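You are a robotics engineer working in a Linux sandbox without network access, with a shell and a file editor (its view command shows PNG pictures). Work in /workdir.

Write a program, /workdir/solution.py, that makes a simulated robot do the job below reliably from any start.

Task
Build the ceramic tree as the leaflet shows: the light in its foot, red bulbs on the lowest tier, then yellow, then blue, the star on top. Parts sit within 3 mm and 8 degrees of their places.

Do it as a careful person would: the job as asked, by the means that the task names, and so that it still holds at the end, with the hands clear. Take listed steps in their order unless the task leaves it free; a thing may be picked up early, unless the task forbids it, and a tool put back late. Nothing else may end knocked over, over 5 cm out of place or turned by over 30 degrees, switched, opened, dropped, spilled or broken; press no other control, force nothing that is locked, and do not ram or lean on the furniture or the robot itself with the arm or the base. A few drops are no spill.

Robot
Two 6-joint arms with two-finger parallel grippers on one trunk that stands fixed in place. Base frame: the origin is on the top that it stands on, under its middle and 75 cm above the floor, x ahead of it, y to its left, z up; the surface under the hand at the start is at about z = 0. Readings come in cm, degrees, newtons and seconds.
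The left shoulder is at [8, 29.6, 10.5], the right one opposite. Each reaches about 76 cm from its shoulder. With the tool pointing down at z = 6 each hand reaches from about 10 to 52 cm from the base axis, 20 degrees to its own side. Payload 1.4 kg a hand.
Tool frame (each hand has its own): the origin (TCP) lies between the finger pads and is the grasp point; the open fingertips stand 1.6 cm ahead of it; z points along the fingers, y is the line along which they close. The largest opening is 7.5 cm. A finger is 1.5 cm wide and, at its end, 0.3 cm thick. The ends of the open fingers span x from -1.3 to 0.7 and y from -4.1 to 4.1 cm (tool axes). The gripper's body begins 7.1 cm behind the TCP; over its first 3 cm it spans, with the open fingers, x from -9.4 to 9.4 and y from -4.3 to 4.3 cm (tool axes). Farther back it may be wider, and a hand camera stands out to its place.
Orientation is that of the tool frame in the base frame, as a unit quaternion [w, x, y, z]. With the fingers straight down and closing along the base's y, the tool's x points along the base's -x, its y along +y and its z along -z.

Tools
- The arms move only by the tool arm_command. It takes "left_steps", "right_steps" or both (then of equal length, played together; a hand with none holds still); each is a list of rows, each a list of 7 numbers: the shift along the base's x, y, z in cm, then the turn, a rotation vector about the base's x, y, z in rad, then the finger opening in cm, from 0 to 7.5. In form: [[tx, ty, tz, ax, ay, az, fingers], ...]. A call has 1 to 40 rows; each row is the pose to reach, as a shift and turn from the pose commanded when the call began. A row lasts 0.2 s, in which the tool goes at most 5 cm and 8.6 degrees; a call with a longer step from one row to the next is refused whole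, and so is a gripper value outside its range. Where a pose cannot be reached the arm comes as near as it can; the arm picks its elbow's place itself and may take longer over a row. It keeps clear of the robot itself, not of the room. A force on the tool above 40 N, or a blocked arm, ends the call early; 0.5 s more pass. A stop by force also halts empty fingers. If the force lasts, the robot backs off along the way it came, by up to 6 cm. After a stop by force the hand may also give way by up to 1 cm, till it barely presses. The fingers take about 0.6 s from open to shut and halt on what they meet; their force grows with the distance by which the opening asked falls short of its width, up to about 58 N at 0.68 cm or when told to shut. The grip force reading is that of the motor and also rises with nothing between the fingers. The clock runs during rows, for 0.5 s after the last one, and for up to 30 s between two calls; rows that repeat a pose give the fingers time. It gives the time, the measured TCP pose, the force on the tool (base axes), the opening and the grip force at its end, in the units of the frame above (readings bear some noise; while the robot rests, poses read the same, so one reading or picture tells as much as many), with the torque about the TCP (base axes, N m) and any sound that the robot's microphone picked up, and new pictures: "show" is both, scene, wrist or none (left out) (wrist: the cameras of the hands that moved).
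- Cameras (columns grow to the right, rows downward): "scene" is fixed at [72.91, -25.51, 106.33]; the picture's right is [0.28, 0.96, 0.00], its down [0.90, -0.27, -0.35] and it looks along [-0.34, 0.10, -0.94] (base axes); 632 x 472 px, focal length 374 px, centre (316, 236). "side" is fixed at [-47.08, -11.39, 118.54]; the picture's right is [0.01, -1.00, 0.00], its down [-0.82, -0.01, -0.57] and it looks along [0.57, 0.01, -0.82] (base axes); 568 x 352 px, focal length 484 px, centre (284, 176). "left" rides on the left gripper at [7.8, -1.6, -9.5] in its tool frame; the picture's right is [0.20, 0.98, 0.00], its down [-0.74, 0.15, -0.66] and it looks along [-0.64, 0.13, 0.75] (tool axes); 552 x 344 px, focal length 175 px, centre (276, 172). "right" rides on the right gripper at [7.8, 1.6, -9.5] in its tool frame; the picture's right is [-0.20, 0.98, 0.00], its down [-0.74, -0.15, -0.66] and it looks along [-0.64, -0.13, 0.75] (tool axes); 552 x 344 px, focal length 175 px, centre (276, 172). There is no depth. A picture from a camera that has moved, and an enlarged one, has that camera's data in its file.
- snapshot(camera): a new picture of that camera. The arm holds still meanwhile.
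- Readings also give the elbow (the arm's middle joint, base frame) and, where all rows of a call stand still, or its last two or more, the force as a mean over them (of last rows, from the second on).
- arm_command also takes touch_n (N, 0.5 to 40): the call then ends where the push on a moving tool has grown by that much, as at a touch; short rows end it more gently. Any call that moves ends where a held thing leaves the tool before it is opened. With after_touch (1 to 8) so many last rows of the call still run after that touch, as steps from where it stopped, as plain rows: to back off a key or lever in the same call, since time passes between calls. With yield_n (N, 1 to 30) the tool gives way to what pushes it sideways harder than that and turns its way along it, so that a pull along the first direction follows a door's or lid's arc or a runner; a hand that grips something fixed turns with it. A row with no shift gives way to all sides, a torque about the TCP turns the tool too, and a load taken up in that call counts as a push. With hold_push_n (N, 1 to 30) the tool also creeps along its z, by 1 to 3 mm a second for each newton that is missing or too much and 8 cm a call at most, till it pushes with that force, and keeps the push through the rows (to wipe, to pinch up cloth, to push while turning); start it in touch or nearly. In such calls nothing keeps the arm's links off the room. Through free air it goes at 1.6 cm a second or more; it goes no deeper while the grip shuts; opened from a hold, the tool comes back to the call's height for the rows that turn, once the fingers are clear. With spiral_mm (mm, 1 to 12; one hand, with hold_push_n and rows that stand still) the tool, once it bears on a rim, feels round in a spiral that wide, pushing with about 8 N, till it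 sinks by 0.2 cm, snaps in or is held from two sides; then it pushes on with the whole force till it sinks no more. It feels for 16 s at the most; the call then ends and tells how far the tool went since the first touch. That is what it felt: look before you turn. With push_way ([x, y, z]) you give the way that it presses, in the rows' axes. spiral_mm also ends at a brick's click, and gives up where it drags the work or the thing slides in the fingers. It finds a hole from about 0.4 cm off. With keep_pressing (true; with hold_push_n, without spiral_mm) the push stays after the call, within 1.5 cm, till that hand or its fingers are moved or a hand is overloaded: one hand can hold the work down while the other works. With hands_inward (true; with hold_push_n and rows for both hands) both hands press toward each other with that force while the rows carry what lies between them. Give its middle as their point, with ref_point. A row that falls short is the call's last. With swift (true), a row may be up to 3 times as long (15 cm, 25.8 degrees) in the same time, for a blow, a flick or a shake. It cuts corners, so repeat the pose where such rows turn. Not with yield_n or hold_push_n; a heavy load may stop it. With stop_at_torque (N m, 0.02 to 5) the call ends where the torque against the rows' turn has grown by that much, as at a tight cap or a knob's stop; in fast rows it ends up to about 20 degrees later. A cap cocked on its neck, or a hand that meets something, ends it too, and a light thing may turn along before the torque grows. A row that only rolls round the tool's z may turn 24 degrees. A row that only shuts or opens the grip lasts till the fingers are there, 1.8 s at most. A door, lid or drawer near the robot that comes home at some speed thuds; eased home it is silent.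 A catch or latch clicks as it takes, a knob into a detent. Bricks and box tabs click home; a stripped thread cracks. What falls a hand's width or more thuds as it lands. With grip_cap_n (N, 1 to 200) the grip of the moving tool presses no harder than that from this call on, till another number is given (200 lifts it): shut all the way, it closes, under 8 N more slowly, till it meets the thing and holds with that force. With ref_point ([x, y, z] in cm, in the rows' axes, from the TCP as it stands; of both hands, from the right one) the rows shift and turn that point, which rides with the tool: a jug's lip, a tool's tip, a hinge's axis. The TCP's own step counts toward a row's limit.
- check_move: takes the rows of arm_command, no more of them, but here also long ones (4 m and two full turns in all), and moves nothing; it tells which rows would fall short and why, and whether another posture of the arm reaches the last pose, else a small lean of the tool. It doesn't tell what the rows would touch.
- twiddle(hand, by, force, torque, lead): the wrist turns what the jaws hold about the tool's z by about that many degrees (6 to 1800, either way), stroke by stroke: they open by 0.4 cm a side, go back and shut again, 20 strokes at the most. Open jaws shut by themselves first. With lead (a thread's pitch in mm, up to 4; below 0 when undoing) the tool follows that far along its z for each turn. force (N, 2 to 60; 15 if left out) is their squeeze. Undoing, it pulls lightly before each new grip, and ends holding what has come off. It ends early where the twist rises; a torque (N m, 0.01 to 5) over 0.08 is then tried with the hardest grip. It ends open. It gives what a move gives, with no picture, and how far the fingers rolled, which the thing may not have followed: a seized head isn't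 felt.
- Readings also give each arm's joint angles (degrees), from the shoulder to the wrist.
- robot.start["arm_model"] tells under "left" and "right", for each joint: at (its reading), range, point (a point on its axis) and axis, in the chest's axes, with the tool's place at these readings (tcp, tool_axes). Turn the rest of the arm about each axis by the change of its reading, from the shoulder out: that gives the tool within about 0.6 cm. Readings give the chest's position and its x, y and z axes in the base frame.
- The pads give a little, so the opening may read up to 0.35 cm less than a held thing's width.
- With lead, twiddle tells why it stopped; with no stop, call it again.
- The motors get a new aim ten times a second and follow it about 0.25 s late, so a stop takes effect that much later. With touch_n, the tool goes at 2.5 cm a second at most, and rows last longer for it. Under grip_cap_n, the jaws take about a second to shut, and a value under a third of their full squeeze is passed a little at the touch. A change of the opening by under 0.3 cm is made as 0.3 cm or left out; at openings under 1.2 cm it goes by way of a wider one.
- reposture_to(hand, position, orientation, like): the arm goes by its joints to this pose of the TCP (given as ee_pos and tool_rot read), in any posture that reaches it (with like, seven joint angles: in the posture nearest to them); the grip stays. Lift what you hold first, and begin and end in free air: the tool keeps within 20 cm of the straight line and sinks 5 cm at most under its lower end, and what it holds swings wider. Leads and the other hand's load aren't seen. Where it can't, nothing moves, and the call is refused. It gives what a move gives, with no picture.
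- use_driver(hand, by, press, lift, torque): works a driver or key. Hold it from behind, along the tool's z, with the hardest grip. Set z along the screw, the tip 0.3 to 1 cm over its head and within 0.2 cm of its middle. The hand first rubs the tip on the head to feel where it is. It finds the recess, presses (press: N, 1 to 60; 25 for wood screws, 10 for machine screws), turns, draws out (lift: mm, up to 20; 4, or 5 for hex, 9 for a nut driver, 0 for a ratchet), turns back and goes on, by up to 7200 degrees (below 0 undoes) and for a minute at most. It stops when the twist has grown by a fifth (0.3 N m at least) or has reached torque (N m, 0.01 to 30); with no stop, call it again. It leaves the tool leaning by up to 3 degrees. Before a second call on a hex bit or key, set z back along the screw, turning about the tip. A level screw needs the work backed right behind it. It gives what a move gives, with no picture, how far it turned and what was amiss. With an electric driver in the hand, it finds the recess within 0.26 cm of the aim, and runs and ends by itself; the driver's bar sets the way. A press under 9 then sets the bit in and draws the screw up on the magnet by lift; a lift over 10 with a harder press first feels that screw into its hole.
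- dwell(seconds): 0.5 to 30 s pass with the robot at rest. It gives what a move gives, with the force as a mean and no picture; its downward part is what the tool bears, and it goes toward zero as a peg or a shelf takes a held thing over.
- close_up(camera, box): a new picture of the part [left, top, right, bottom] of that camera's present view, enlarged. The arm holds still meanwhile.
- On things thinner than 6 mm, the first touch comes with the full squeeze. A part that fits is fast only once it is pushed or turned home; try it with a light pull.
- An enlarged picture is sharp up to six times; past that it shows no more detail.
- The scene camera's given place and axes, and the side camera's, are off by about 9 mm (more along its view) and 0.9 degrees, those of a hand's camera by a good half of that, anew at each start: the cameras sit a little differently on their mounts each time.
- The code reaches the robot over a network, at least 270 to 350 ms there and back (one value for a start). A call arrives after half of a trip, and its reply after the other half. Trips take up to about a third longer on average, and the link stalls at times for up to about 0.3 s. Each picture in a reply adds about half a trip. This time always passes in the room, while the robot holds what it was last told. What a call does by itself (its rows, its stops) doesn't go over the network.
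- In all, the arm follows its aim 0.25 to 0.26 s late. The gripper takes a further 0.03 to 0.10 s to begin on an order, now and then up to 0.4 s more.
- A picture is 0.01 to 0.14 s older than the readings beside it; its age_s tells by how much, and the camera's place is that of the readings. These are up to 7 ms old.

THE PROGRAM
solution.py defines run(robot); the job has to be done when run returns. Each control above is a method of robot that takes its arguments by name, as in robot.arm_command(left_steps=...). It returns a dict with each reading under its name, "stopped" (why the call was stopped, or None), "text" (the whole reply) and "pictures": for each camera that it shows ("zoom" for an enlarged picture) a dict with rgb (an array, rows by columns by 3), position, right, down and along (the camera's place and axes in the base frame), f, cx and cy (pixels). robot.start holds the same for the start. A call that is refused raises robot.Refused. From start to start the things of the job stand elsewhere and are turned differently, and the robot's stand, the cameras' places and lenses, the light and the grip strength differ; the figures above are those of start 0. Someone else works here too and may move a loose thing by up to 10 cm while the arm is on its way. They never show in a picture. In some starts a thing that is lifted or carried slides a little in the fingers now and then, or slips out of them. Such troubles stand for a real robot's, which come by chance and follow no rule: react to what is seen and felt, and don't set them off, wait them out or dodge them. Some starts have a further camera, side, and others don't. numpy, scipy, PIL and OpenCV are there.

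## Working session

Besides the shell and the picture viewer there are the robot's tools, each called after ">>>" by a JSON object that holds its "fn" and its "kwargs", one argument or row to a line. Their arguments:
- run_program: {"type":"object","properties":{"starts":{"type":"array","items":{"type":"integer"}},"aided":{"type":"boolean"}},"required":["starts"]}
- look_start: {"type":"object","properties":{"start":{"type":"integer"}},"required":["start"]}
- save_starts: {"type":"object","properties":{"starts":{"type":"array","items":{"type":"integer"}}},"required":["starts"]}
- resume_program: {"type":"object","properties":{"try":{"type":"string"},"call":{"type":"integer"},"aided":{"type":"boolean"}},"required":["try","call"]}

Start 0 reads:
clock: 0.0
left_ee_pos: [29.75, 24.46, 13.9]
left_tool_rot: [-0.009, -0.002, 1.0, 0.002]
left_contact_force: [0.9, -0.1, 0.6]
left_wrist_torque: [0.0, 0.0, 0.0]
left_grip_width: 7.5
left_grip_force: 0.0
left_joint angles: [11.1, 4.2, 0.0, 97.2, 79.6, 90.0, 11.3]
left_elbow: [9.91, 29.2, 36.79]
right_ee_pos: [39.66, -29.6, 12.22]
right_tool_rot: [-0.015, 0.002, 1.0, 0.003]
right_contact_force: [0.7, -0.6, 1.1]
right_wrist_torque: [-0.02, -0.02, 0.01]
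right_grip_width: 7.5
right_grip_force: 0.1
right_joint angles: [0.4, 26.1, 0.0, 73.3, 82.3, 89.7, 0.6]
right_elbow: [19.59, -29.9, 34.2]
chest position: [0.01, 0.01, 10.5]
chest axes: [[1.0, 0.0, 0.0], [0.0, 1.0, 0.0], [0.0, 0.0, 1.0]]
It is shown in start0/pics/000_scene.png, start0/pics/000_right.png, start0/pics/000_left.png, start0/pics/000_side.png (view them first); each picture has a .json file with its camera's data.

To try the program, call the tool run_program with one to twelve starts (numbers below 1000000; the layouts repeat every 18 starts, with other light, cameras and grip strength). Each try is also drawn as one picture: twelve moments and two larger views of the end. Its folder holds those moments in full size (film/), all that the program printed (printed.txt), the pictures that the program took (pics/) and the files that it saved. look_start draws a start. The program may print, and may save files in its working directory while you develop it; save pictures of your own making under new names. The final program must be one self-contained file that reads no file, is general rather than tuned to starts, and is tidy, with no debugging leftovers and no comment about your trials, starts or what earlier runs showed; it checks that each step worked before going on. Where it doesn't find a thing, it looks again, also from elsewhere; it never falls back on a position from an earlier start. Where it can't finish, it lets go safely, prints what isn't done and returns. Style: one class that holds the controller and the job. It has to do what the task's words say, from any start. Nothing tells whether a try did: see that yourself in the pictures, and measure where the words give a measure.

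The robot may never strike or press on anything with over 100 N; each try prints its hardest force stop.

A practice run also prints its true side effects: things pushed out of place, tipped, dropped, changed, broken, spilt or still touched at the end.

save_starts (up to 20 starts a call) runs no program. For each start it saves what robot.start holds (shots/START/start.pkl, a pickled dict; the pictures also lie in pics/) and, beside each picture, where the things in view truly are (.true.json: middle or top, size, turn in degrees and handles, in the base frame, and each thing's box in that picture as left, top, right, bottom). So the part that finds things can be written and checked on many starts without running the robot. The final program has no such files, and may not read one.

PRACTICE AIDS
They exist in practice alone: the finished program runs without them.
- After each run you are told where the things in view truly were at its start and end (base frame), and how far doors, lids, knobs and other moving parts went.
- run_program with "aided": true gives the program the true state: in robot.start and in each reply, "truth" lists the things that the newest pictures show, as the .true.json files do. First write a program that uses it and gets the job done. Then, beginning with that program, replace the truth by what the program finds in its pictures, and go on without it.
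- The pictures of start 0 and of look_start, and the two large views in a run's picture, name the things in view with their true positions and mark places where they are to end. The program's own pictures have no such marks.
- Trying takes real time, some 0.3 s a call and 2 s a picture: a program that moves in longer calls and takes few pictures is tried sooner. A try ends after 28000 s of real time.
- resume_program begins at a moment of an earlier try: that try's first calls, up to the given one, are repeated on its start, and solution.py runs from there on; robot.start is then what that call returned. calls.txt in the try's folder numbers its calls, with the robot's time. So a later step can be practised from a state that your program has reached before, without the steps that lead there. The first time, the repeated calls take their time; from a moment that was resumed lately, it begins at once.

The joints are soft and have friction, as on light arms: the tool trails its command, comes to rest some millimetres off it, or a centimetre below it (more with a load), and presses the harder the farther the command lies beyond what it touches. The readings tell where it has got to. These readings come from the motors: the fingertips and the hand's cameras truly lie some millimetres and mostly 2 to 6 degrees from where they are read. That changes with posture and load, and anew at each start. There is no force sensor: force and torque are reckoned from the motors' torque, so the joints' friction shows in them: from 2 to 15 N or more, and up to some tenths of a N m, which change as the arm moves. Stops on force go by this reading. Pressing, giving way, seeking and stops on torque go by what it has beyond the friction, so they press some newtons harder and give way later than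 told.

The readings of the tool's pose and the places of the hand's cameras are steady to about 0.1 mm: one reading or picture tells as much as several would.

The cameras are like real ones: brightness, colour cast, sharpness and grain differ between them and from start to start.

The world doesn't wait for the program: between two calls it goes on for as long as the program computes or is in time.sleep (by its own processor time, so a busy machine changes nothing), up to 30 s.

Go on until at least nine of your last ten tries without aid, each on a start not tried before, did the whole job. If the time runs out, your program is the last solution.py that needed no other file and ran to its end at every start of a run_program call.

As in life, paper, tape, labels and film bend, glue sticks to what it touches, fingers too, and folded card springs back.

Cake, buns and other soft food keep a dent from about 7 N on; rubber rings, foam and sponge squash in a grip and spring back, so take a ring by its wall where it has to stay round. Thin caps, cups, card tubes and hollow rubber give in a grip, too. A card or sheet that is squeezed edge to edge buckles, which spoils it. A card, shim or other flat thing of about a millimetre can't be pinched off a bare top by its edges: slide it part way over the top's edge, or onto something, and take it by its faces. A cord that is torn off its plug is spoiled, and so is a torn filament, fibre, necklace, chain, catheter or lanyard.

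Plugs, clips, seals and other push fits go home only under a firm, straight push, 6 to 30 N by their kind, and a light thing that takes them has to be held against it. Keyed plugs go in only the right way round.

```bash
cd /workdir; ls -laR . | head -50; for f in start0/pics/*.json; do echo $f; cat $f; echo; done; nproc; free -g; python3 -V; pip list 2>/dev/null
```

```text
.:
total 16
drwxr-xr-x  4 agent agent 4096 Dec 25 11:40 .
drwxr-xr-x 22 root  root  4096 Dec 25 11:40 ..
drwxr-xr-x  2 agent agent 4096 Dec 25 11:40 pics
drwxr-xr-x  3 agent agent 4096 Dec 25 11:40 start0

./pics:
total 8
drwxr-xr-x 2 agent agent 4096 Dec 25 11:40 .
drwxr-xr-x 4 agent agent 4096 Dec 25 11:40 ..

./start0:
total 12
drwxr-xr-x 3 agent agent 4096 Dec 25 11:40 .
drwxr-xr-x 4 agent agent 4096 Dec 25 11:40 ..
drwxr-xr-x 2 agent agent 4096 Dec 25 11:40 pics

./start0/pics:
total 1244
drwxr-xr-x 2 agent agent   4096 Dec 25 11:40 .
drwxr-xr-x 3 agent agent   4096 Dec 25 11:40 ..
-rw-r--r-- 1 agent agent    194 Jan  1  1970 000_left.json
-rw-r--r-- 1 agent agent 227549 Jan  1  1970 000_left.png
-rw-r--r-- 1 agent agent    197 Jan  1  1970 000_right.json
-rw-r--r-- 1 agent agent 261412 Jan  1  1970 000_right.png
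-rw-r--r-- 1 agent agent    196 Jan  1  1970 000_scene.json
-rw-r--r-- 1 agent agent 408054 Jan  1  1970 000_scene.png
-rw-r--r-- 1 agent agent    198 Jan  1  1970 000_side.json
-rw-r--r-- 1 agent agent 345764 Jan  1  1970 000_side.png
start0/pics/000_left.json
{"position": [22.16, 22.73, 23.56], "right": [-0.2081, 0.9781, 0.0086], "down": [0.749, 0.1536, 0.6445], "along": [0.6291, 0.1406, -0.7646], "f": 174.9, "cx": 276.0, "cy": 172.0, "age_s": 0.036}
start0/pics/000_right.json
{"position": [32.05, -27.98, 21.98], "right": [0.2029, 0.9792, 0.0009], "down": [0.7575, -0.1577, 0.6335], "along": [0.6205, -0.1278, -0.7738], "f": 174.9, "cx": 276.0, "cy": 172.0, "age_s": 0.036}
start0/pics/000_scene.json
{"position": [72.91, -25.51, 106.33], "right": [0.2847, 0.9586, 0.0], "down": [0.8979, -0.2667, -0.3503], "along": [-0.3358, 0.0997, -0.9367], "f": 373.8, "cx": 316.0, "cy": 236.0, "age_s": 0.046}
start0/pics/000_side.json
{"position": [-47.08, -11.39, 118.54], "right": [0.0137, -0.9999, 0.0], "down": [-0.8214, -0.0113, -0.5702], "along": [0.5701, 0.0078, -0.8215], "f": 483.6, "cx": 284.0, "cy": 176.0, "age_s": 0.101}
2
               total        used        free      shared  buff/cache   available
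Mem:               3           0           3           0           0           3
Swap:              0           0           0
Python 3.13.15
```

View /workdir/start0/pics/000_scene.png

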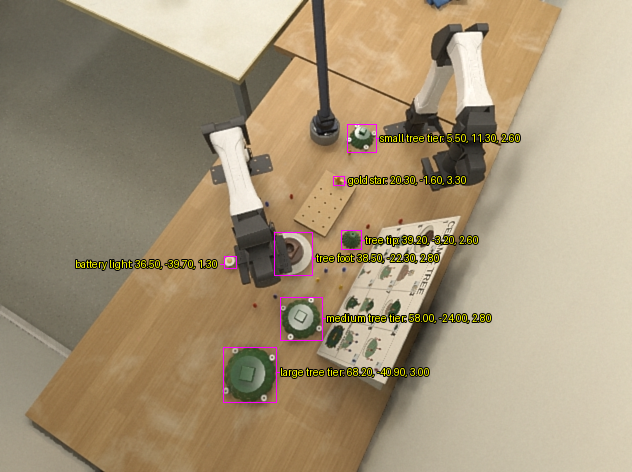

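View /workdir/start0/pics/000_right.png

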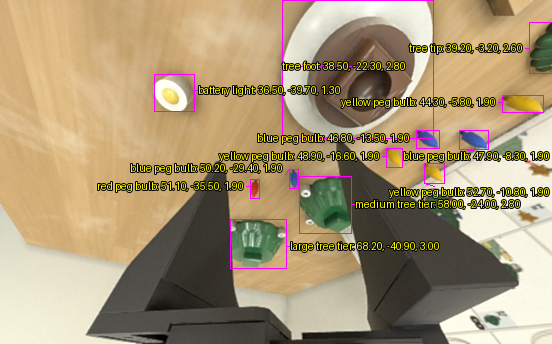

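View /workdir/start0/pics/000_left.png

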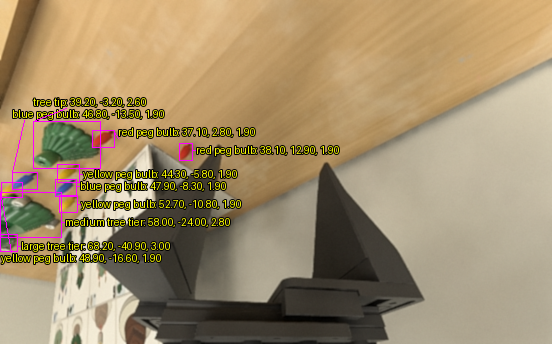

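View /workdir/start0/pics/000_side.png

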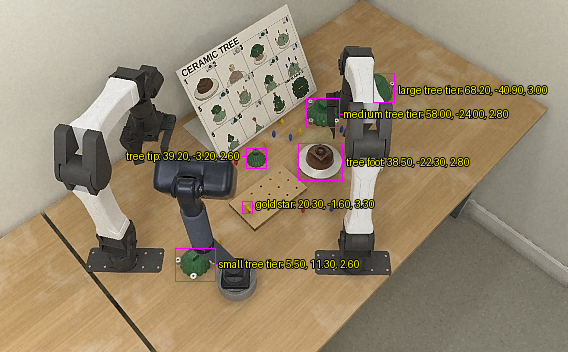

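>>> {"fn": "save_starts", "kwargs": {
  "starts": [0,1,2,3,4,5,6,7,8,9,10,11,12,13,14,15,16,17]
}}

```text
shots/0: start.pkl, pics/000_scene.true.json, pics/000_right.true.json, pics/000_left.true.json, pics/000_side.true.json
shots/1: start.pkl, pics/000_scene.true.json, pics/000_right.true.json, pics/000_left.true.json, pics/000_side.true.json
shots/2: start.pkl, pics/000_scene.true.json, pics/000_right.true.json, pics/000_left.true.json, pics/000_side.true.json
shots/3: start.pkl, pics/000_scene.true.json, pics/000_right.true.json, pics/000_left.true.json, pics/000_side.true.json
shots/4: start.pkl, pics/000_scene.true.json, pics/000_right.true.json, pics/000_left.true.json, pics/000_side.true.json
shots/5: start.pkl, pics/000_scene.true.json, pics/000_right.true.json, pics/000_left.true.json, pics/000_side.true.json
shots/6: start.pkl, pics/000_scene.true.json, pics/000_right.true.json, pics/000_left.true.json, pics/000_side.true.json
shots/7: start.pkl, pics/000_scene.true.json, pics/000_right.true.json, pics/000_left.true.json, pics/000_side.true.json
shots/8: start.pkl, pics/000_scene.true.json, pics/000_right.true.json, pics/000_left.true.json, pics/000_side.true.json
shots/9: start.pkl, pics/000_scene.true.json, pics/000_right.true.json, pics/000_left.true.json, pics/000_side.true.json
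shots/10: start.pkl, pics/000_scene.true.json, pics/000_right.true.json, pics/000_left.true.json, pics/000_side.true.json
shots/11: start.pkl, pics/000_scene.true.json, pics/000_right.true.json, pics/000_left.true.json, pics/000_side.true.json
shots/12: start.pkl, pics/000_scene.true.json, pics/000_right.true.json, pics/000_left.true.json, pics/000_side.true.json
shots/13: start.pkl, pics/000_scene.true.json, pics/000_right.true.json, pics/000_left.true.json, pics/000_side.true.json
shots/14: start.pkl, pics/000_scene.true.json, pics/000_right.true.json, pics/000_left.true.json, pics/000_side.true.json
shots/15: start.pkl, pics/000_scene.true.json, pics/000_right.true.json, pics/000_left.true.json, pics/000_side.true.json
shots/16: start.pkl, pics/000_scene.true.json, pics/000_right.true.json, pics/000_left.true.json, pics/000_side.true.json
shots/17: start.pkl, pics/000_scene.true.json, pics/000_right.true.json, pics/000_left.true.json, pics/000_side.true.json
```

```bash
cd /workdir; python3 -c "
import numpy, scipy, cv2, PIL
print(numpy.__version__, scipy.__version__, cv2.__version__, PIL.__version__)
import importlib
for m in ['matplotlib','sklearn','torch','numba','skimage','mujoco']:
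    try:
        importlib.import_module(m); print(m,'ok')
    except Exception as e: print(m,'no')
"; which gcc g++ cc; df -h /workdir
```

```text
2.3.5 1.16.1 4.12.0 12.3.0
matplotlib no
sklearn no
torch no
numba no
skimage no
mujoco ok
Filesystem      Size  Used Avail Use% Mounted on
/dev/vda        252G  1.4G   80G   2% /which: no gcc in (/usr/local/sbin:/usr/local/bin:/usr/sbin:/usr/bin:/sbin:/bin)
which: no g++ in (/usr/local/sbin:/usr/local/bin:/usr/sbin:/usr/bin:/sbin:/bin)
which: no cc in (/usr/local/sbin:/usr/local/bin:/usr/sbin:/usr/bin:/sbin:/bin)
```

```bash
cd /workdir; ls -R shots/0; cat shots/0/pics/000_scene.true.json; echo; cat shots/0/pics/000_right.true.json; echo; python3 -c "
import pickle
s=pickle.load(open('shots/0/start.pkl','rb'))
for k,v in s.items():
    if k=='pictures':
        for c,p in v.items(): print(c,{a:(b.shape if hasattr(b,'shape') else b) for a,b in p.items()})
    else: print(k,repr(v))
"
```

```text
shots/0:
pics
start.pkl

shots/0/pics:
000_left.json
000_left.png
000_left.true.json
000_right.json
000_right.png
000_right.true.json
000_scene.json
000_scene.png
000_scene.true.json
000_side.json
000_side.png
000_side.true.json
{"time_s": 0.0, "things": [{"name": "tree foot", "centre": [38.5, -22.3, 2.8], "size": [13.2, 13.2, 5.6], "yaw": -45.0, "tilt": 0, "foot_top_z": [0.0, 5.6], "box": [274, 232, 312, 275]}, {"name": "battery light", "centre": [36.5, -39.7, 1.3], "size": [3.0, 3.0, 2.6], "yaw": -81.0, "tilt": 0, "foot_top_z": [0.0, 2.6], "box": [224, 256, 236, 268]}, {"name": "large tree tier", "centre": [68.2, -40.9, 3.0], "size": [13.6, 13.6, 6.0], "yaw": 154.0, "tilt": 0, "foot_top_z": [0.0, 6.0], "box": [223, 347, 276, 402]}, {"name": "red peg bulb", "centre": [38.1, 12.9, 1.9], "size": [1.2, 1.2, 3.7], "yaw": -68.0, "tilt":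 0, "foot_top_z": [0.0, 3.7]}, {"name": "red peg bulb", "centre": [37.1, 2.8, 1.9], "size": [1.2, 1.2, 3.7], "yaw": -63.0, "tilt": 0, "foot_top_z": [0.0, 3.7]}, {"name": "red peg bulb", "centre": [51.1, -35.5, 1.9], "size": [1.2, 1.2, 3.7], "yaw": -108.0, "tilt": 0, "foot_top_z": [0.0, 3.7]}, {"name": "medium tree tier", "centre": [58.0, -24.0, 2.8], "size": [13.1, 13.1, 5.6], "yaw": -45.0, "tilt": 0, "foot_top_z": [0.0, 5.6], "box": [280, 297, 322, 340]}, {"name": "yellow peg bulb", "centre": [52.7, -10.8, 1.9], "size": [1.2, 1.2, 3.7], "yaw": -172.0, "tilt": 0, "foot_top_z": [0.0, 3.7]}, {"name": "yellow peg bulb", "centre": [44.3, -5.8, 1.9], "size": [1.2, 1.2, 3.7], "yaw": -15.0, "tilt": 0, "foot_top_z": [0.0, 3.7]}, {"name": "yellow peg bulb", "centre": [48.9, -16.6, 1.9], "size": [1.2, 1.2, 3.7], "yaw": -89.0, "tilt": 0, "foot_top_z": [0.0, 3.7]}, {"name": "small tree tier", "centre": [5.5, 11.3, 2.6], "size": [8.2, 8.2, 5.2], "yaw": 46.0, "tilt": 0, "foot_top_z": [0.0, 5.2], "box": [347, 124, 376, 152]}, {"name": "blue peg bulb", "centre": [46.8, -13.5, 1.9], "size": [1.2, 1.2, 3.7], "yaw": -90.0, "tilt": 0, "foot_top_z": [0.0, 3.7]}, {"name": "blue peg bulb", "centre": [50.2, -29.4, 1.9], "size": [1.2, 1.2, 3.7], "yaw": -69.0, "tilt": 0, "foot_top_z": [0.0, 3.7]}, {"name": "blue peg bulb", "centre": [47.9, -8.3, 1.9], "size": [1.2, 1.2, 3.7], "yaw": -152.0, "tilt": 0, "foot_top_z": [0.0, 3.7]}, {"name": "tree tip", "centre": [39.2, -3.2, 2.6], "size": [5.8, 5.8, 5.1], "yaw": -45.0, "tilt": 0, "foot_top_z": [0.0, 5.1], "box": [341, 230, 361, 249]}, {"name": "gold star", "centre": [20.3, -1.6, 3.3], "size": [3.8, 1.1, 5.1], "yaw": 43.0, "tilt": 0, "foot_top_z": [0.7, 5.8], "box": [333, 176, 344, 185]}]}
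{"time_s": 0.0, "things": [{"name": "tree foot", "centre": [38.5, -22.3, 2.8], "size": [13.2, 13.2, 5.6], "yaw": -45.0, "tilt": 0, "foot_top_z": [0.0, 5.6], "box": [282, 0, 433, 138]}, {"name": "battery light", "centre": [36.5, -39.7, 1.3], "size": [3.0, 3.0, 2.6], "yaw": -81.0, "tilt": 0, "foot_top_z": [0.0, 2.6], "box": [154, 74, 194, 111]}, {"name": "large tree tier", "centre": [68.2, -40.9, 3.0], "size": [13.6, 13.6, 6.0], "yaw": 154.0, "tilt": 0, "foot_top_z": [0.0, 6.0], "box": [230, 219, 286, 268]}, {"name": "red peg bulb", "centre": [38.1, 12.9, 1.9], "size": [1.2, 1.2, 3.7], "yaw": -68.0, "tilt": 0, "foot_top_z": [0.0, 3.7]}, {"name": "red peg bulb", "centre": [37.1, 2.8, 1.9], "size": [1.2, 1.2, 3.7], "yaw": -63.0, "tilt": 0, "foot_top_z": [0.0, 3.7]}, {"name": "red peg bulb", "centre": [51.1, -35.5, 1.9], "size": [1.2, 1.2, 3.7], "yaw": -108.0, "tilt": 0, "foot_top_z": [0.0, 3.7], "box": [250, 179, 259, 198]}, {"name": "medium tree tier", "centre": [58.0, -24.0, 2.8], "size": [13.1, 13.1, 5.6], "yaw": -45.0, "tilt": 0, "foot_top_z": [0.0, 5.6], "box": [299, 176, 351, 233]}, {"name": "yellow peg bulb", "centre": [52.7, -10.8, 1.9], "size": [1.2, 1.2, 3.7], "yaw": -172.0, "tilt": 0, "foot_top_z": [0.0, 3.7], "box": [424, 163, 444, 183]}, {"name": "yellow peg bulb", "centre": [44.3, -5.8, 1.9], "size": [1.2, 1.2, 3.7], "yaw": -15.0, "tilt": 0, "foot_top_z": [0.0, 3.7], "box": [502, 95, 543, 112]}, {"name": "yellow peg bulb", "centre": [48.9, -16.6, 1.9], "size": [1.2, 1.2, 3.7], "yaw": -89.0, "tilt": 0, "foot_top_z": [0.0, 3.7], "box": [386, 148, 402, 167]}, {"name": "small tree tier", "centre": [5.5, 11.3, 2.6], "size": [8.2, 8.2, 5.2], "yaw": 46.0, "tilt": 0, "foot_top_z": [0.0, 5.2]}, {"name": "blue peg bulb", "centre": [46.8, -13.5, 1.9], "size": [1.2, 1.2, 3.7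], "yaw": -90.0, "tilt": 0, "foot_top_z": [0.0, 3.7], "box": [416, 130, 439, 148]}, {"name": "blue peg bulb", "centre": [50.2, -29.4, 1.9], "size": [1.2, 1.2, 3.7], "yaw": -69.0, "tilt": 0, "foot_top_z": [0.0, 3.7], "box": [289, 169, 298, 188]}, {"name": "blue peg bulb", "centre": [47.9, -8.3, 1.9], "size": [1.2, 1.2, 3.7], "yaw": -152.0, "tilt": 0, "foot_top_z": [0.0, 3.7], "box": [459, 130, 488, 149]}, {"name": "tree tip", "centre": [39.2, -3.2, 2.6], "size": [5.8, 5.8, 5.1], "yaw": -45.0, "tilt": 0, "foot_top_z": [0.0, 5.1], "box": [529, 22, 552, 73]}, {"name": "gold star", "centre": [20.3, -1.6, 3.3], "size": [3.8, 1.1, 5.1], "yaw": 43.0, "tilt": 0, "foot_top_z": [0.7, 5.8]}]}
stopped None
text 'clock: 0.0\nleft_ee_pos: [29.75, 24.46, 13.9]\nleft_tool_rot: [-0.009, -0.002, 1.0, 0.002]\nleft_contact_force: [0.9, -0.1, 0.6]\nleft_wrist_torque: [0.0, 0.0, 0.0]\nleft_grip_width: 7.5\nleft_grip_force: 0.0\nleft_joint angles: [11.1, 4.2, 0.0, 97.2, 79.6, 90.0, 11.3]\nleft_elbow: [9.91, 29.2, 36.79]\nright_ee_pos: [39.66, -29.6, 12.22]\nright_tool_rot: [-0.015, 0.002, 1.0, 0.003]\nright_contact_force: [0.7, -0.6, 1.1]\nright_wrist_torque: [-0.02, -0.02, 0.01]\nright_grip_width: 7.5\nright_grip_force: 0.1\nright_joint angles: [0.4, 26.1, 0.0, 73.3, 82.3, 89.7, 0.6]\nright_elbow: [19.59, -29.9, 34.2]\nchest position: [0.01, 0.01, 10.5]\nchest axes: [[1.0, 0.0, 0.0], [0.0, 1.0, 0.0], [0.0, 0.0, 1.0]]'
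clock 0.0
left_ee_pos [29.75, 24.46, 13.9]
left_tool_rot [-0.009, -0.002, 1.0, 0.002]
left_contact_force [0.9, -0.1, 0.6]
left_wrist_torque [0.0, 0.0, 0.0]
left_grip_width 7.5
left_grip_force 0.0
left_joint angles [11.1, 4.2, 0.0, 97.2, 79.6, 90.0, 11.3]
left_elbow [9.91, 29.2, 36.79]
right_ee_pos [39.66, -29.6, 12.22]
right_tool_rot [-0.015, 0.002, 1.0, 0.003]
right_contact_force [0.7, -0.6, 1.1]
right_wrist_torque [-0.02, -0.02, 0.01]
right_grip_width 7.5
right_grip_force 0.1
right_joint angles [0.4, 26.1, 0.0, 73.3, 82.3, 89.7, 0.6]
right_elbow [19.59, -29.9, 34.2]
chest position [0.01, 0.01, 10.5]
chest axes [[1.0, 0.0, 0.0], [0.0, 1.0, 0.0], [0.0, 0.0, 1.0]]
scene {'position': (3,), 'right': (3,), 'down': (3,), 'along': (3,), 'f': 373.8, 'cx': 316.0, 'cy': 236.0, 'age_s': 0.046, 'rgb': (472, 632, 3)}
right {'position': (3,), 'right': (3,), 'down': (3,), 'along': (3,), 'f': 174.9, 'cx': 276.0, 'cy': 172.0, 'age_s': 0.036, 'rgb': (344, 552, 3)}
left {'position': (3,), 'right': (3,), 'down': (3,), 'along': (3,), 'f': 174.9, 'cx': 276.0, 'cy': 172.0, 'age_s': 0.036, 'rgb': (344, 552, 3)}
side {'position': (3,), 'right': (3,), 'down': (3,), 'along': (3,), 'f': 483.6, 'cx': 284.0, 'cy': 176.0, 'age_s': 0.101, 'rgb': (352, 568, 3)}
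arm_model {'left': {'at': [11.12, 4.18, 0.0, 97.23, 79.62, 90.03, 11.29], 'range': [[-148.0, 173.0], [-88.0, 118.0], [0.0, 0.0], [2.0, 175.0], [-88.0, 88.0], [2.0, 178.0], [-118.0, 118.0]], 'point': [[6.0, 30.0, -4.09], [7.96, 29.61, 0.0], [7.96, 29.61, 0.0], [9.85, 29.24, 26.33], [34.58, 24.38, 27.37], [38.33, 23.65, 19.9], [34.39, 24.42, 16.44]], 'axis': [[0.0, 0.0, -1.0], [0.1929, 0.9812, 0.0], [0.0, 0.0, 0.0], [0.1929, 0.9812, 0.0], [0.1929, 0.9812, 0.0], [0.9811, -0.1929, -0.018], [0.0176, -0.0039, 0.9998]], 'slides': [False, False, False, False, False, False, False], 'tcp': [29.76, 24.46, 3.42], 'tool_axes': [[-0.9998, -0.003, 0.0176], [-0.0029, 1.0, 0.004], [-0.0176, 0.0039, -0.9998]]}, 'right': {'at': [0.42, 26.11, 0.0, 73.34, 82.26, 89.66, 0.57], 'range': [[-148.0, 173.0], [-88.0, 118.0], [0.0, 0.0], [2.0, 175.0], [-88.0, 88.0], [2.0, 178.0], [-118.0, 118.0]], 'point': [[6.0, -30.0, -4.09], [8.0, -29.98, 0.0], [8.0, -29.98, 0.0], [19.62, -29.9, 23.71], [44.77, -29.72, 25.61], [48.5, -29.69, 18.09], [44.44, -29.7, 14.68]], 'axis': [[0.0, 0.0, 1.0], [-0.0073, 1.0, 0.0], [0.0, 0.0, 0.0], [-0.0073, 1.0, 0.0], [-0.0073, 1.0, 0.0], [-0.9995, -0.0073, 0.0298], [-0.0298, 0.0057, -0.9995]], 'slides': [False, False, False, False, False, False, False], 'tcp': [39.66, -29.61, 1.72], 'tool_axes': [[-0.9996, 0.0027, 0.0298], [0.0029, 1.0, 0.0056], [-0.0298, 0.0057, -0.9995]]}}
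```

```bash
cd /workdir; mkdir -p tmp; python3 -c "
import pickle, json, numpy as np, cv2
for k in range(2):
  ims=[]
  for i in range(9*k,9*k+9):
    s=pickle.load(open(f'shots/{i}/start.pkl','rb'))
    im=s['pictures']['scene']['rgb'][...,::-1].copy()
    print(i,im.shape,[ (c,p['rgb'].shape[:2],p['f'],np.round(p['position'],0).tolist()) for c,p in s['pictures'].items()])
    im=cv2.resize(im,(632,472))
    cv2.putText(im,str(i),(10,30),0,1,(0,0,255),2)
    ims.append(im)
  cv2.imwrite(f'tmp/m{k}.png',np.vstack([np.hstack(ims[j*3:j*3+3]) for j in range(3)]))
for i in range(18):
    t=json.load(open(f'shots/{i}/pics/000_scene.true.json'))
    s=pickle.load(open(f'shots/{i}/start.pkl','rb'))
    print('--',i,s['left_ee_pos'],s['right_ee_pos'],s['chest position'])
    for x in t['things']: print('   ',x['name'],x['centre'],x['size'],x['yaw'],x['tilt'],x['foot_top_z'], {k:v for k,v in x.items() if k not in ('name','centre','size','yaw','tilt','foot_top_z','box')} or '')
" > tmp/all.txt; head -120 tmp/all.txt
```

```text
0 (472, 632, 3) [('scene', (472, 632), 373.8, [73.0, -26.0, 106.0]), ('right', (344, 552), 174.9, [32.0, -28.0, 22.0]), ('left', (344, 552), 174.9, [22.0, 23.0, 24.0]), ('side', (352, 568), 483.6, [-47.0, -11.0, 119.0])]
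1 (472, 632, 3) [('scene', (472, 632), 558.8, [-40.0, -3.0, 70.0]), ('right', (344, 552), 174.9, [32.0, -28.0, 22.0]), ('left', (344, 552), 174.9, [31.0, 20.0, 22.0]), ('side', (352, 568), 483.6, [-12.0, 53.0, 109.0])]
2 (472, 632, 3) [('scene', (472, 632), 648.4, [-107.0, 26.0, 103.0]), ('right', (344, 552), 174.9, [32.0, -28.0, 22.0]), ('left', (344, 552), 174.9, [22.0, 23.0, 24.0]), ('side', (352, 568), 448.5, [-45.0, 3.0, 66.0])]
3 (472, 632, 3) [('scene', (472, 632), 648.4, [-107.0, -21.0, 99.0]), ('right', (344, 552), 174.9, [32.0, -28.0, 22.0]), ('left', (344, 552), 174.9, [22.0, 23.0, 21.0]), ('side', (352, 568), 382.8, [-10.0, 24.0, 81.0])]
4 (472, 632, 3) [('scene', (472, 632), 648.4, [-65.0, 20.0, 76.0]), ('right', (344, 552), 174.9, [32.0, -28.0, 22.0]), ('left', (344, 552), 174.9, [31.0, 21.0, 22.0]), ('side', (352, 568), 483.6, [-139.0, 50.0, 119.0])]
5 (472, 632, 3) [('scene', (472, 632), 508.9, [105.0, -45.0, 79.0]), ('right', (344, 552), 174.9, [32.0, -28.0, 21.0]), ('left', (344, 552), 174.9, [31.0, 21.0, 22.0]), ('side', (352, 568), 413.4, [-20.0, -14.0, 79.0])]
6 (472, 632, 3) [('scene', (472, 632), 539.9, [100.0, -43.0, 83.0]), ('right', (344, 552), 174.9, [32.0, -28.0, 22.0]), ('left', (344, 552), 174.9, [31.0, 20.0, 21.0]), ('side', (352, 568), 432.6, [-6.0, -40.0, 83.0])]
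7 (472, 632, 3) [('scene', (472, 632), 538.9, [2.0, 22.0, 87.0]), ('right', (344, 552), 174.9, [32.0, -28.0, 22.0]), ('left', (344, 552), 174.9, [31.0, 20.0, 23.0]), ('side', (352, 568), 437.1, [-42.0, 6.0, 38.0])]
8 (472, 632, 3) [('scene', (472, 632), 648.4, [-66.0, 16.0, 89.0]), ('right', (344, 552), 174.9, [32.0, -28.0, 22.0]), ('left', (344, 552), 174.9, [22.0, 23.0, 23.0]), ('side', (352, 568), 483.6, [-68.0, 75.0, 110.0])]
9 (472, 632, 3) [('scene', (472, 632), 523.5, [-15.0, 11.0, 89.0]), ('right', (344, 552), 174.9, [32.0, -28.0, 22.0]), ('left', (344, 552), 174.9, [22.0, 23.0, 23.0]), ('side', (352, 568), 483.6, [-69.0, -2.0, 148.0])]
10 (472, 632, 3) [('scene', (472, 632), 609.6, [-24.0, -44.0, 97.0]), ('right', (344, 552), 174.9, [32.0, -28.0, 22.0]), ('left', (344, 552), 174.9, [32.0, 28.0, 21.0]), ('side', (352, 568), 483.6, [-66.0, 94.0, 139.0])]
11 (472, 632, 3) [('scene', (472, 632), 555.7, [-27.0, -13.0, 79.0]), ('right', (344, 552), 174.9, [32.0, -28.0, 22.0]), ('left', (344, 552), 174.9, [22.0, 23.0, 24.0]), ('side', (352, 568), 483.6, [-88.0, -7.0, 123.0])]
12 (472, 632, 3) [('scene', (472, 632), 549.7, [-20.0, -42.0, 91.0]), ('right', (344, 552), 174.9, [32.0, -28.0, 22.0]), ('left', (344, 552), 174.9, [32.0, 28.0, 21.0]), ('side', (352, 568), 483.6, [-13.0, 89.0, 104.0])]
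13 (472, 632, 3) [('scene', (472, 632), 648.4, [-68.0, 91.0, 129.0]), ('right', (344, 552), 174.9, [32.0, -28.0, 22.0]), ('left', (344, 552), 174.9, [32.0, 28.0, 21.0]), ('side', (352, 568), 465.9, [-22.0, -50.0, 80.0])]
14 (472, 632, 3) [('scene', (472, 632), 596.3, [-30.0, -17.0, 80.0]), ('right', (344, 552), 174.9, [32.0, -28.0, 22.0]), ('left', (344, 552), 174.9, [22.0, 23.0, 22.0]), ('side', (352, 568), 483.6, [-88.0, -13.0, 128.0])]
15 (472, 632, 3) [('scene', (472, 632), 648.4, [-70.0, 3.0, 92.0]), ('right', (344, 552), 174.9, [32.0, -28.0, 22.0]), ('left', (344, 552), 174.9, [31.0, 21.0, 22.0]), ('side', (352, 568), 483.6, [-80.0, 59.0, 115.0])]
16 (472, 632, 3) [('scene', (472, 632), 498.1, [-12.0, 27.0, 94.0]), ('right', (344, 552), 174.9, [32.0, -28.0, 22.0]), ('left', (344, 552), 174.9, [31.0, 20.0, 21.0]), ('side', (352, 568), 346.5, [48.0, -70.0, 98.0])]
17 (472, 632, 3) [('scene', (472, 632), 554.2, [-37.0, -13.0, 81.0]), ('right', (344, 552), 174.9, [32.0, -28.0, 22.0]), ('left', (344, 552), 174.9, [31.0, 21.0, 23.0]), ('side', (352, 568), 483.6, [-34.0, 71.0, 146.0])]
-- 0 [29.75, 24.46, 13.9] [39.66, -29.6, 12.22] [0.01, 0.01, 10.5]
    tree foot [38.5, -22.3, 2.8] [13.2, 13.2, 5.6] -45.0 0 [0.0, 5.6] 
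    battery light [36.5, -39.7, 1.3] [3.0, 3.0, 2.6] -81.0 0 [0.0, 2.6] 
    large tree tier [68.2, -40.9, 3.0] [13.6, 13.6, 6.0] 154.0 0 [0.0, 6.0] 
    red peg bulb [38.1, 12.9, 1.9] [1.2, 1.2, 3.7] -68.0 0 [0.0, 3.7] 
    red peg bulb [37.1, 2.8, 1.9] [1.2, 1.2, 3.7] -63.0 0 [0.0, 3.7] 
    red peg bulb [51.1, -35.5, 1.9] [1.2, 1.2, 3.7] -108.0 0 [0.0, 3.7] 
    medium tree tier [58.0, -24.0, 2.8] [13.1, 13.1, 5.6] -45.0 0 [0.0, 5.6] 
    yellow peg bulb [52.7, -10.8, 1.9] [1.2, 1.2, 3.7] -172.0 0 [0.0, 3.7] 
    yellow peg bulb [44.3, -5.8, 1.9] [1.2, 1.2, 3.7] -15.0 0 [0.0, 3.7] 
    yellow peg bulb [48.9, -16.6, 1.9] [1.2, 1.2, 3.7] -89.0 0 [0.0, 3.7] 
    small tree tier [5.5, 11.3, 2.6] [8.2, 8.2, 5.2] 46.0 0 [0.0, 5.2] 
    blue peg bulb [46.8, -13.5, 1.9] [1.2, 1.2, 3.7] -90.0 0 [0.0, 3.7] 
    blue peg bulb [50.2, -29.4, 1.9] [1.2, 1.2, 3.7] -69.0 0 [0.0, 3.7] 
    blue peg bulb [47.9, -8.3, 1.9] [1.2, 1.2, 3.7] -152.0 0 [0.0, 3.7] 
    tree tip [39.2, -3.2, 2.6] [5.8, 5.8, 5.1] -45.0 0 [0.0, 5.1] 
    gold star [20.3, -1.6, 3.3] [3.8, 1.1, 5.1] 43.0 0 [0.7, 5.8] 
-- 1 [38.71, 22.07, 12.52] [39.75, -29.59, 12.05] [-0.01, 0.0, 10.5]
    tree foot [28.4, -29.5, 2.8] [13.2, 13.2, 5.6] 132.0 0 [0.0, 5.6] 
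    battery light [45.4, -35.7, 1.3] [3.0, 3.0, 2.6] 43.0 0 [0.0, 2.6] 
    large tree tier [51.4, -51.1, 3.0] [13.6, 13.6, 6.0] 2.0 0 [0.0, 6.0] 
    red peg bulb [24.7, 8.3, 1.9] [1.2, 1.2, 3.7] 66.0 0 [0.0, 3.7] 
    red peg bulb [43.2, -24.8, 1.9] [1.2, 1.2, 3.7] -149.0 0 [0.0, 3.7] 
    red peg bulb [8.4, 14.5, 1.9] [1.2, 1.2, 3.7] -133.0 0 [0.0, 3.7] 
    red peg bulb [39.3, -37.5, 1.9] [1.2, 1.2, 3.7] 141.0 0 [0.0, 3.7] 
    medium tree tier [58.5, -26.2, 2.8] [13.1, 13.1, 5.6] -38.0 0 [0.0, 5.6] 
    yellow peg bulb [51.4, -15.9, 1.9] [1.2, 1.2, 3.7] 48.0 0 [0.0, 3.7] 
    yellow peg bulb [33.2, 14.8, 1.9] [1.2, 1.2, 3.7] 170.0 0 [0.0, 3.7] 
    yellow peg bulb [9.7, -3.8, 1.9] [1.2, 1.2, 3.7] -39.0 0 [0.0, 3.7] 
    yellow peg bulb [30.7, 4.8, 1.9] [1.2, 1.2, 3.7] 46.0 0 [0.0, 3.7] 
    small tree tier [17.7, -22.2, 2.6] [8.2, 8.2, 5.2] -46.0 0 [0.0, 5.2] 
    blue peg bulb [38.3, -8.8, 1.9] [1.2, 1.2, 3.7] 144.0 0 [0.0, 3.7] 
    blue peg bulb [49.2, -9.1, 1.9] [1.2, 1.2, 3.7] 18.0 0 [0.0, 3.7] 
    blue peg bulb [42.6, -5.6, 1.9] [1.2, 1.2, 3.7] 80.0 0 [0.0, 3.7] 
-- 2 [29.55, 24.41, 14.47] [39.7, -29.62, 12.07] [-0.01, -0.01, 10.52]
    tree foot [22.8, -31.1, 2.8] [13.2, 13.2, 5.6] -127.0 0 [0.0, 5.6] 
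    battery light [51.7, -44.7, 1.3] [3.0, 3.0, 2.6] -108.0 0 [0.0, 2.6] 
    large tree tier [59.9, -53.8, 3.0] [13.6, 13.6, 6.0] -54.0 0 [0.0, 6.0] 
    red peg bulb [16.3, 6.4, 1.9] [1.2, 1.2, 3.7] -1.0 0 [0.0, 3.7] 
    red peg bulb [27.6, 7.6, 1.9] [1.2, 1.2, 3.7] -168.0 0 [0.0, 3.7] 
    red peg bulb [38.5, -4.2, 1.9] [1.2, 1.2, 3.7] 136.0 0 [0.0, 3.7] 
    red peg bulb [21.5, -17.2, 1.9] [1.2, 1.2, 3.7] 178.0 0 [0.0, 3.7] 
    medium tree tier [55.8, -28.8, 2.8] [13.1, 13.1, 5.6] -16.0 0 [0.0, 5.6] 
    yellow peg bulb [43.0, -19.6, 1.9] [1.2, 1.2, 3.7] -111.0 0 [0.0, 3.7] 
    yellow peg bulb [15.5, 12.5, 1.9] [1.2, 1.2, 3.7] 64.0 0 [0.0, 3.7] 
    yellow peg bulb [39.8, -22.3, 1.9] [1.2, 1.2, 3.7] 45.0 0 [0.0, 3.7] 
    yellow peg bulb [33.0, -21.9, 1.9] [1.2, 1.2, 3.7] -1.0 0 [0.0, 3.7] 
    small tree tier [5.8, 9.4, 2.6] [8.2, 8.2, 5.2] 57.0 0 [0.0, 5.2] 
    blue peg bulb [32.7, -27.5, 1.9] [1.2, 1.2, 3.7] -135.0 0 [0.0, 3.7] 
    blue peg bulb [13.5, -23.8, 1.9] [1.2, 1.2, 3.7] -104.0 0 [0.0, 3.7] 
    blue peg bulb [30.0, -20.0, 1.9] [1.2, 1.2, 3.7] 164.0 0 [0.0, 3.7] 
-- 3 [29.94, 24.34, 11.39] [39.87, -29.59, 12.03] [0.0, 0.0, 10.49]
    tree foot [37.0, -24.8, 2.8] [13.2, 13.2, 5.6] -131.0 0 [0.0, 5.6] 
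    battery light [33.6, -43.1, 1.3] [3.0, 3.0, 2.6] -7.0 0 [0.0, 2.6] 
    large tree tier [51.3, -45.7, 3.0] [13.6, 13.6, 6.0] -157.0 0 [0.0, 6.0] 
    red peg bulb [41.9, -11.5, 1.9] [1.2, 1.2, 3.7] -163.0 0 [0.0, 3.7] 
    red peg bulb [11.9, -0.2, 1.9] [1.2, 1.2, 3.7] 138.0 0 [0.0, 3.7] 
    red peg bulb [27.1, 9.6, 1.9] [1.2, 1.2, 3.7] 48.0 0 [0.0, 3.7] 
    red peg bulb [28.4, 2.9, 1.9] [1.2, 1.2, 3.7] -96.0 0 [0.0, 3.7] 
    medium tree tier [58.9, -28.6, 2.8] [13.1, 13.1, 5.6] -49.0 0 [0.0, 5.6] 
    yellow peg bulb [50.1, -21.6, 1.9] [1.2, 1.2, 3.7] -51.0 0 [0.0, 3.7] 
    yellow peg bulb [47.2, -7.5, 1.9] [1.2, 1.2, 3.7] -109.0 0 [0.0, 3.7] 
    yellow peg bulb [20.3, -18.8, 1.9] [1.2, 1.2, 3.7] 44.0 0 [0.0, 3.7] 
    yellow peg bulb [14.8, 0.1, 0.6] [1.2, 1.2, 3.7] 43.0 90 [-0.2, 1.3] 
    small tree tier [12.1, 10.0, 2.6] [8.2, 8.2, 5.2] -46.0 0 [0.0, 5.2] 
    blue peg bulb [31.4, 16.4, 1.9] [1.2, 1.2, 3.7] -127.0 0 [0.0, 3.7] 
    blue peg bulb [27.0, -35.5, 1.9] [1.2, 1.2, 3.7] -70.0 0 [0.0, 3.7] 
    blue peg bulb [24.9, 20.6, 1.9] [1.2, 1.2, 3.7] 152.0 0 [0.0, 3.7] 
-- 4 [38.71, 22.06, 12.53] [39.72, -29.61, 12.07] [0.01, -0.0, 10.49]
    tree foot [37.7, -22.8, 2.8] [13.2, 13.2, 5.6] -41.0 0 [0.0, 5.6] 
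    battery light [53.1, -13.4, 1.3] [3.0, 3.0, 2.6] -25.0 0 [0.0, 2.6] 
    large tree tier [51.3, -45.7, 3.0] [13.6, 13.6, 6.0] -54.0 0 [0.0, 6.0] 
    red peg bulb [33.4, -33.0, 1.9] [1.2, 1.2, 3.7] -18.0 0 [0.0, 3.7] 
    red peg bulb [44.2, -12.3, 1.9] [1.2, 1.2, 3.7] -77.0 0 [0.0, 3.7] 
    red peg bulb [48.0, -11.7, 1.9] [1.2, 1.2, 3.7] 152.0 0 [0.0, 3.7] 
    red peg bulb [46.7, -7.8, 1.9] [1.2, 1.2, 3.7] 41.0 0 [0.0, 3.7] 
    medium tree tier [59.6, -29.5, 2.8] [13.1, 13.1, 5.6] -147.0 0 [0.0, 5.6] 
    yellow peg bulb [39.8, -37.3, 1.9] [1.2, 1.2, 3.7] -75.0 0 [0.0, 3.7] 
    yellow peg bulb [29.4, -33.4, 1.9] [1.2, 1.2, 3.7] 47.0 0 [0.0, 3.7] 
    yellow peg bulb [40.1, -7.6, 1.9] [1.2, 1.2, 3.7] 81.0 0 [0.0, 3.7] 
    yellow peg bulb [19.4, -26.9, 1.9] [1.2, 1.2, 3.7] 156.0 0 [0.0, 3.7] 
    small tree tier [25.2, 16.8, 2.6] [8.2, 8.2, 5.2] 35.0 0 [0.0, 5.2] 
    blue peg bulb [27.8, 7.7, 1.9] [1.2, 1.2, 3.7] -48.0 0 [0.0, 3.7] 
    blue peg bulb [48.0, -34.4, 1.9] [1.2, 1.2, 3.7] -78.0 0 [0.0, 3.7] 
    blue peg bulb [23.0, 3.9, 2.5] [1.2, 1.2, 3.7] 123.0 6 [0.6, 4.4] 
-- 5 [38.7, 22.12, 12.71] [39.81, -29.57, 11.18] [-0.01, -0.01, 10.49]
    tree foot [58.1, 7.3, 2.8] [13.2, 13.2, 5.6] 82.0 0 [0.0, 5.6] 
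    battery light [42.7, -18.7, 1.3] [3.0, 3.0, 2.6] 138.0 0 [0.0, 2.6] 
    large tree tier [79.3, -15.6, 3.0] [13.6, 13.6, 6.0] 14.0 0 [0.0, 6.0] 
    red peg bulb [32.8, -13.8, 1.9] [1.2, 1.2, 3.7] -128.0 0 [0.0, 3.7] 
    red peg bulb [21.4, -7.9, 1.9] [1.2, 1.2, 3.7] -111.0 0 [0.0, 3.7] 
    red peg bulb [30.2, -9.0, 1.9] [1.2, 1.2, 3.7] 7.0 0 [0.0, 3.7] 
    red peg bulb [42.6, 9.6, 1.9] [1.2, 1.2, 3.7] 137.0 0 [0.0, 3.7] 
    medium tree tier [80.2, 11.1, 2.8] [13.1, 13.1, 5.6] 131.0 0 [0.0, 5.6] 
    yellow peg bulb [32.6, 11.5, 1.9] [1.2, 1.2, 3.7] -29.0 0 [0.0, 3.7] 
    yellow peg bulb [49.5, -14.4, 1.9] [1.2, 1.2, 3.7] 44.0 0 [0.0, 3.7] 
    yellow peg bulb [53.0, -3.2, 1.9] [1.2, 1.2, 3.7] 25.0 0 [0.0, 3.7] 
    yellow peg bulb [47.0, -3.3, 1.9] [1.2, 1.2, 3.7] -171.0 0 [0.0, 3.7] 
    small tree tier [24.9, 22.0, 2.6] [8.2, 8.2, 5.2] -92.0 0 [0.0, 5.2] 
    blue peg bulb [56.7, 17.7, 1.9] [1.2, 1.2, 3.7] -151.0 0 [0.0, 3.7] 
    blue peg bulb [58.1, -15.0, 1.9] [1.2, 1.2, 3.7] -67.0 0 [0.0, 3.7] 
    blue peg bulb [14.1, 4.4, 1.9] [1.2, 1.2, 3.7] -134.0 0 [0.0, 3.7] 
```

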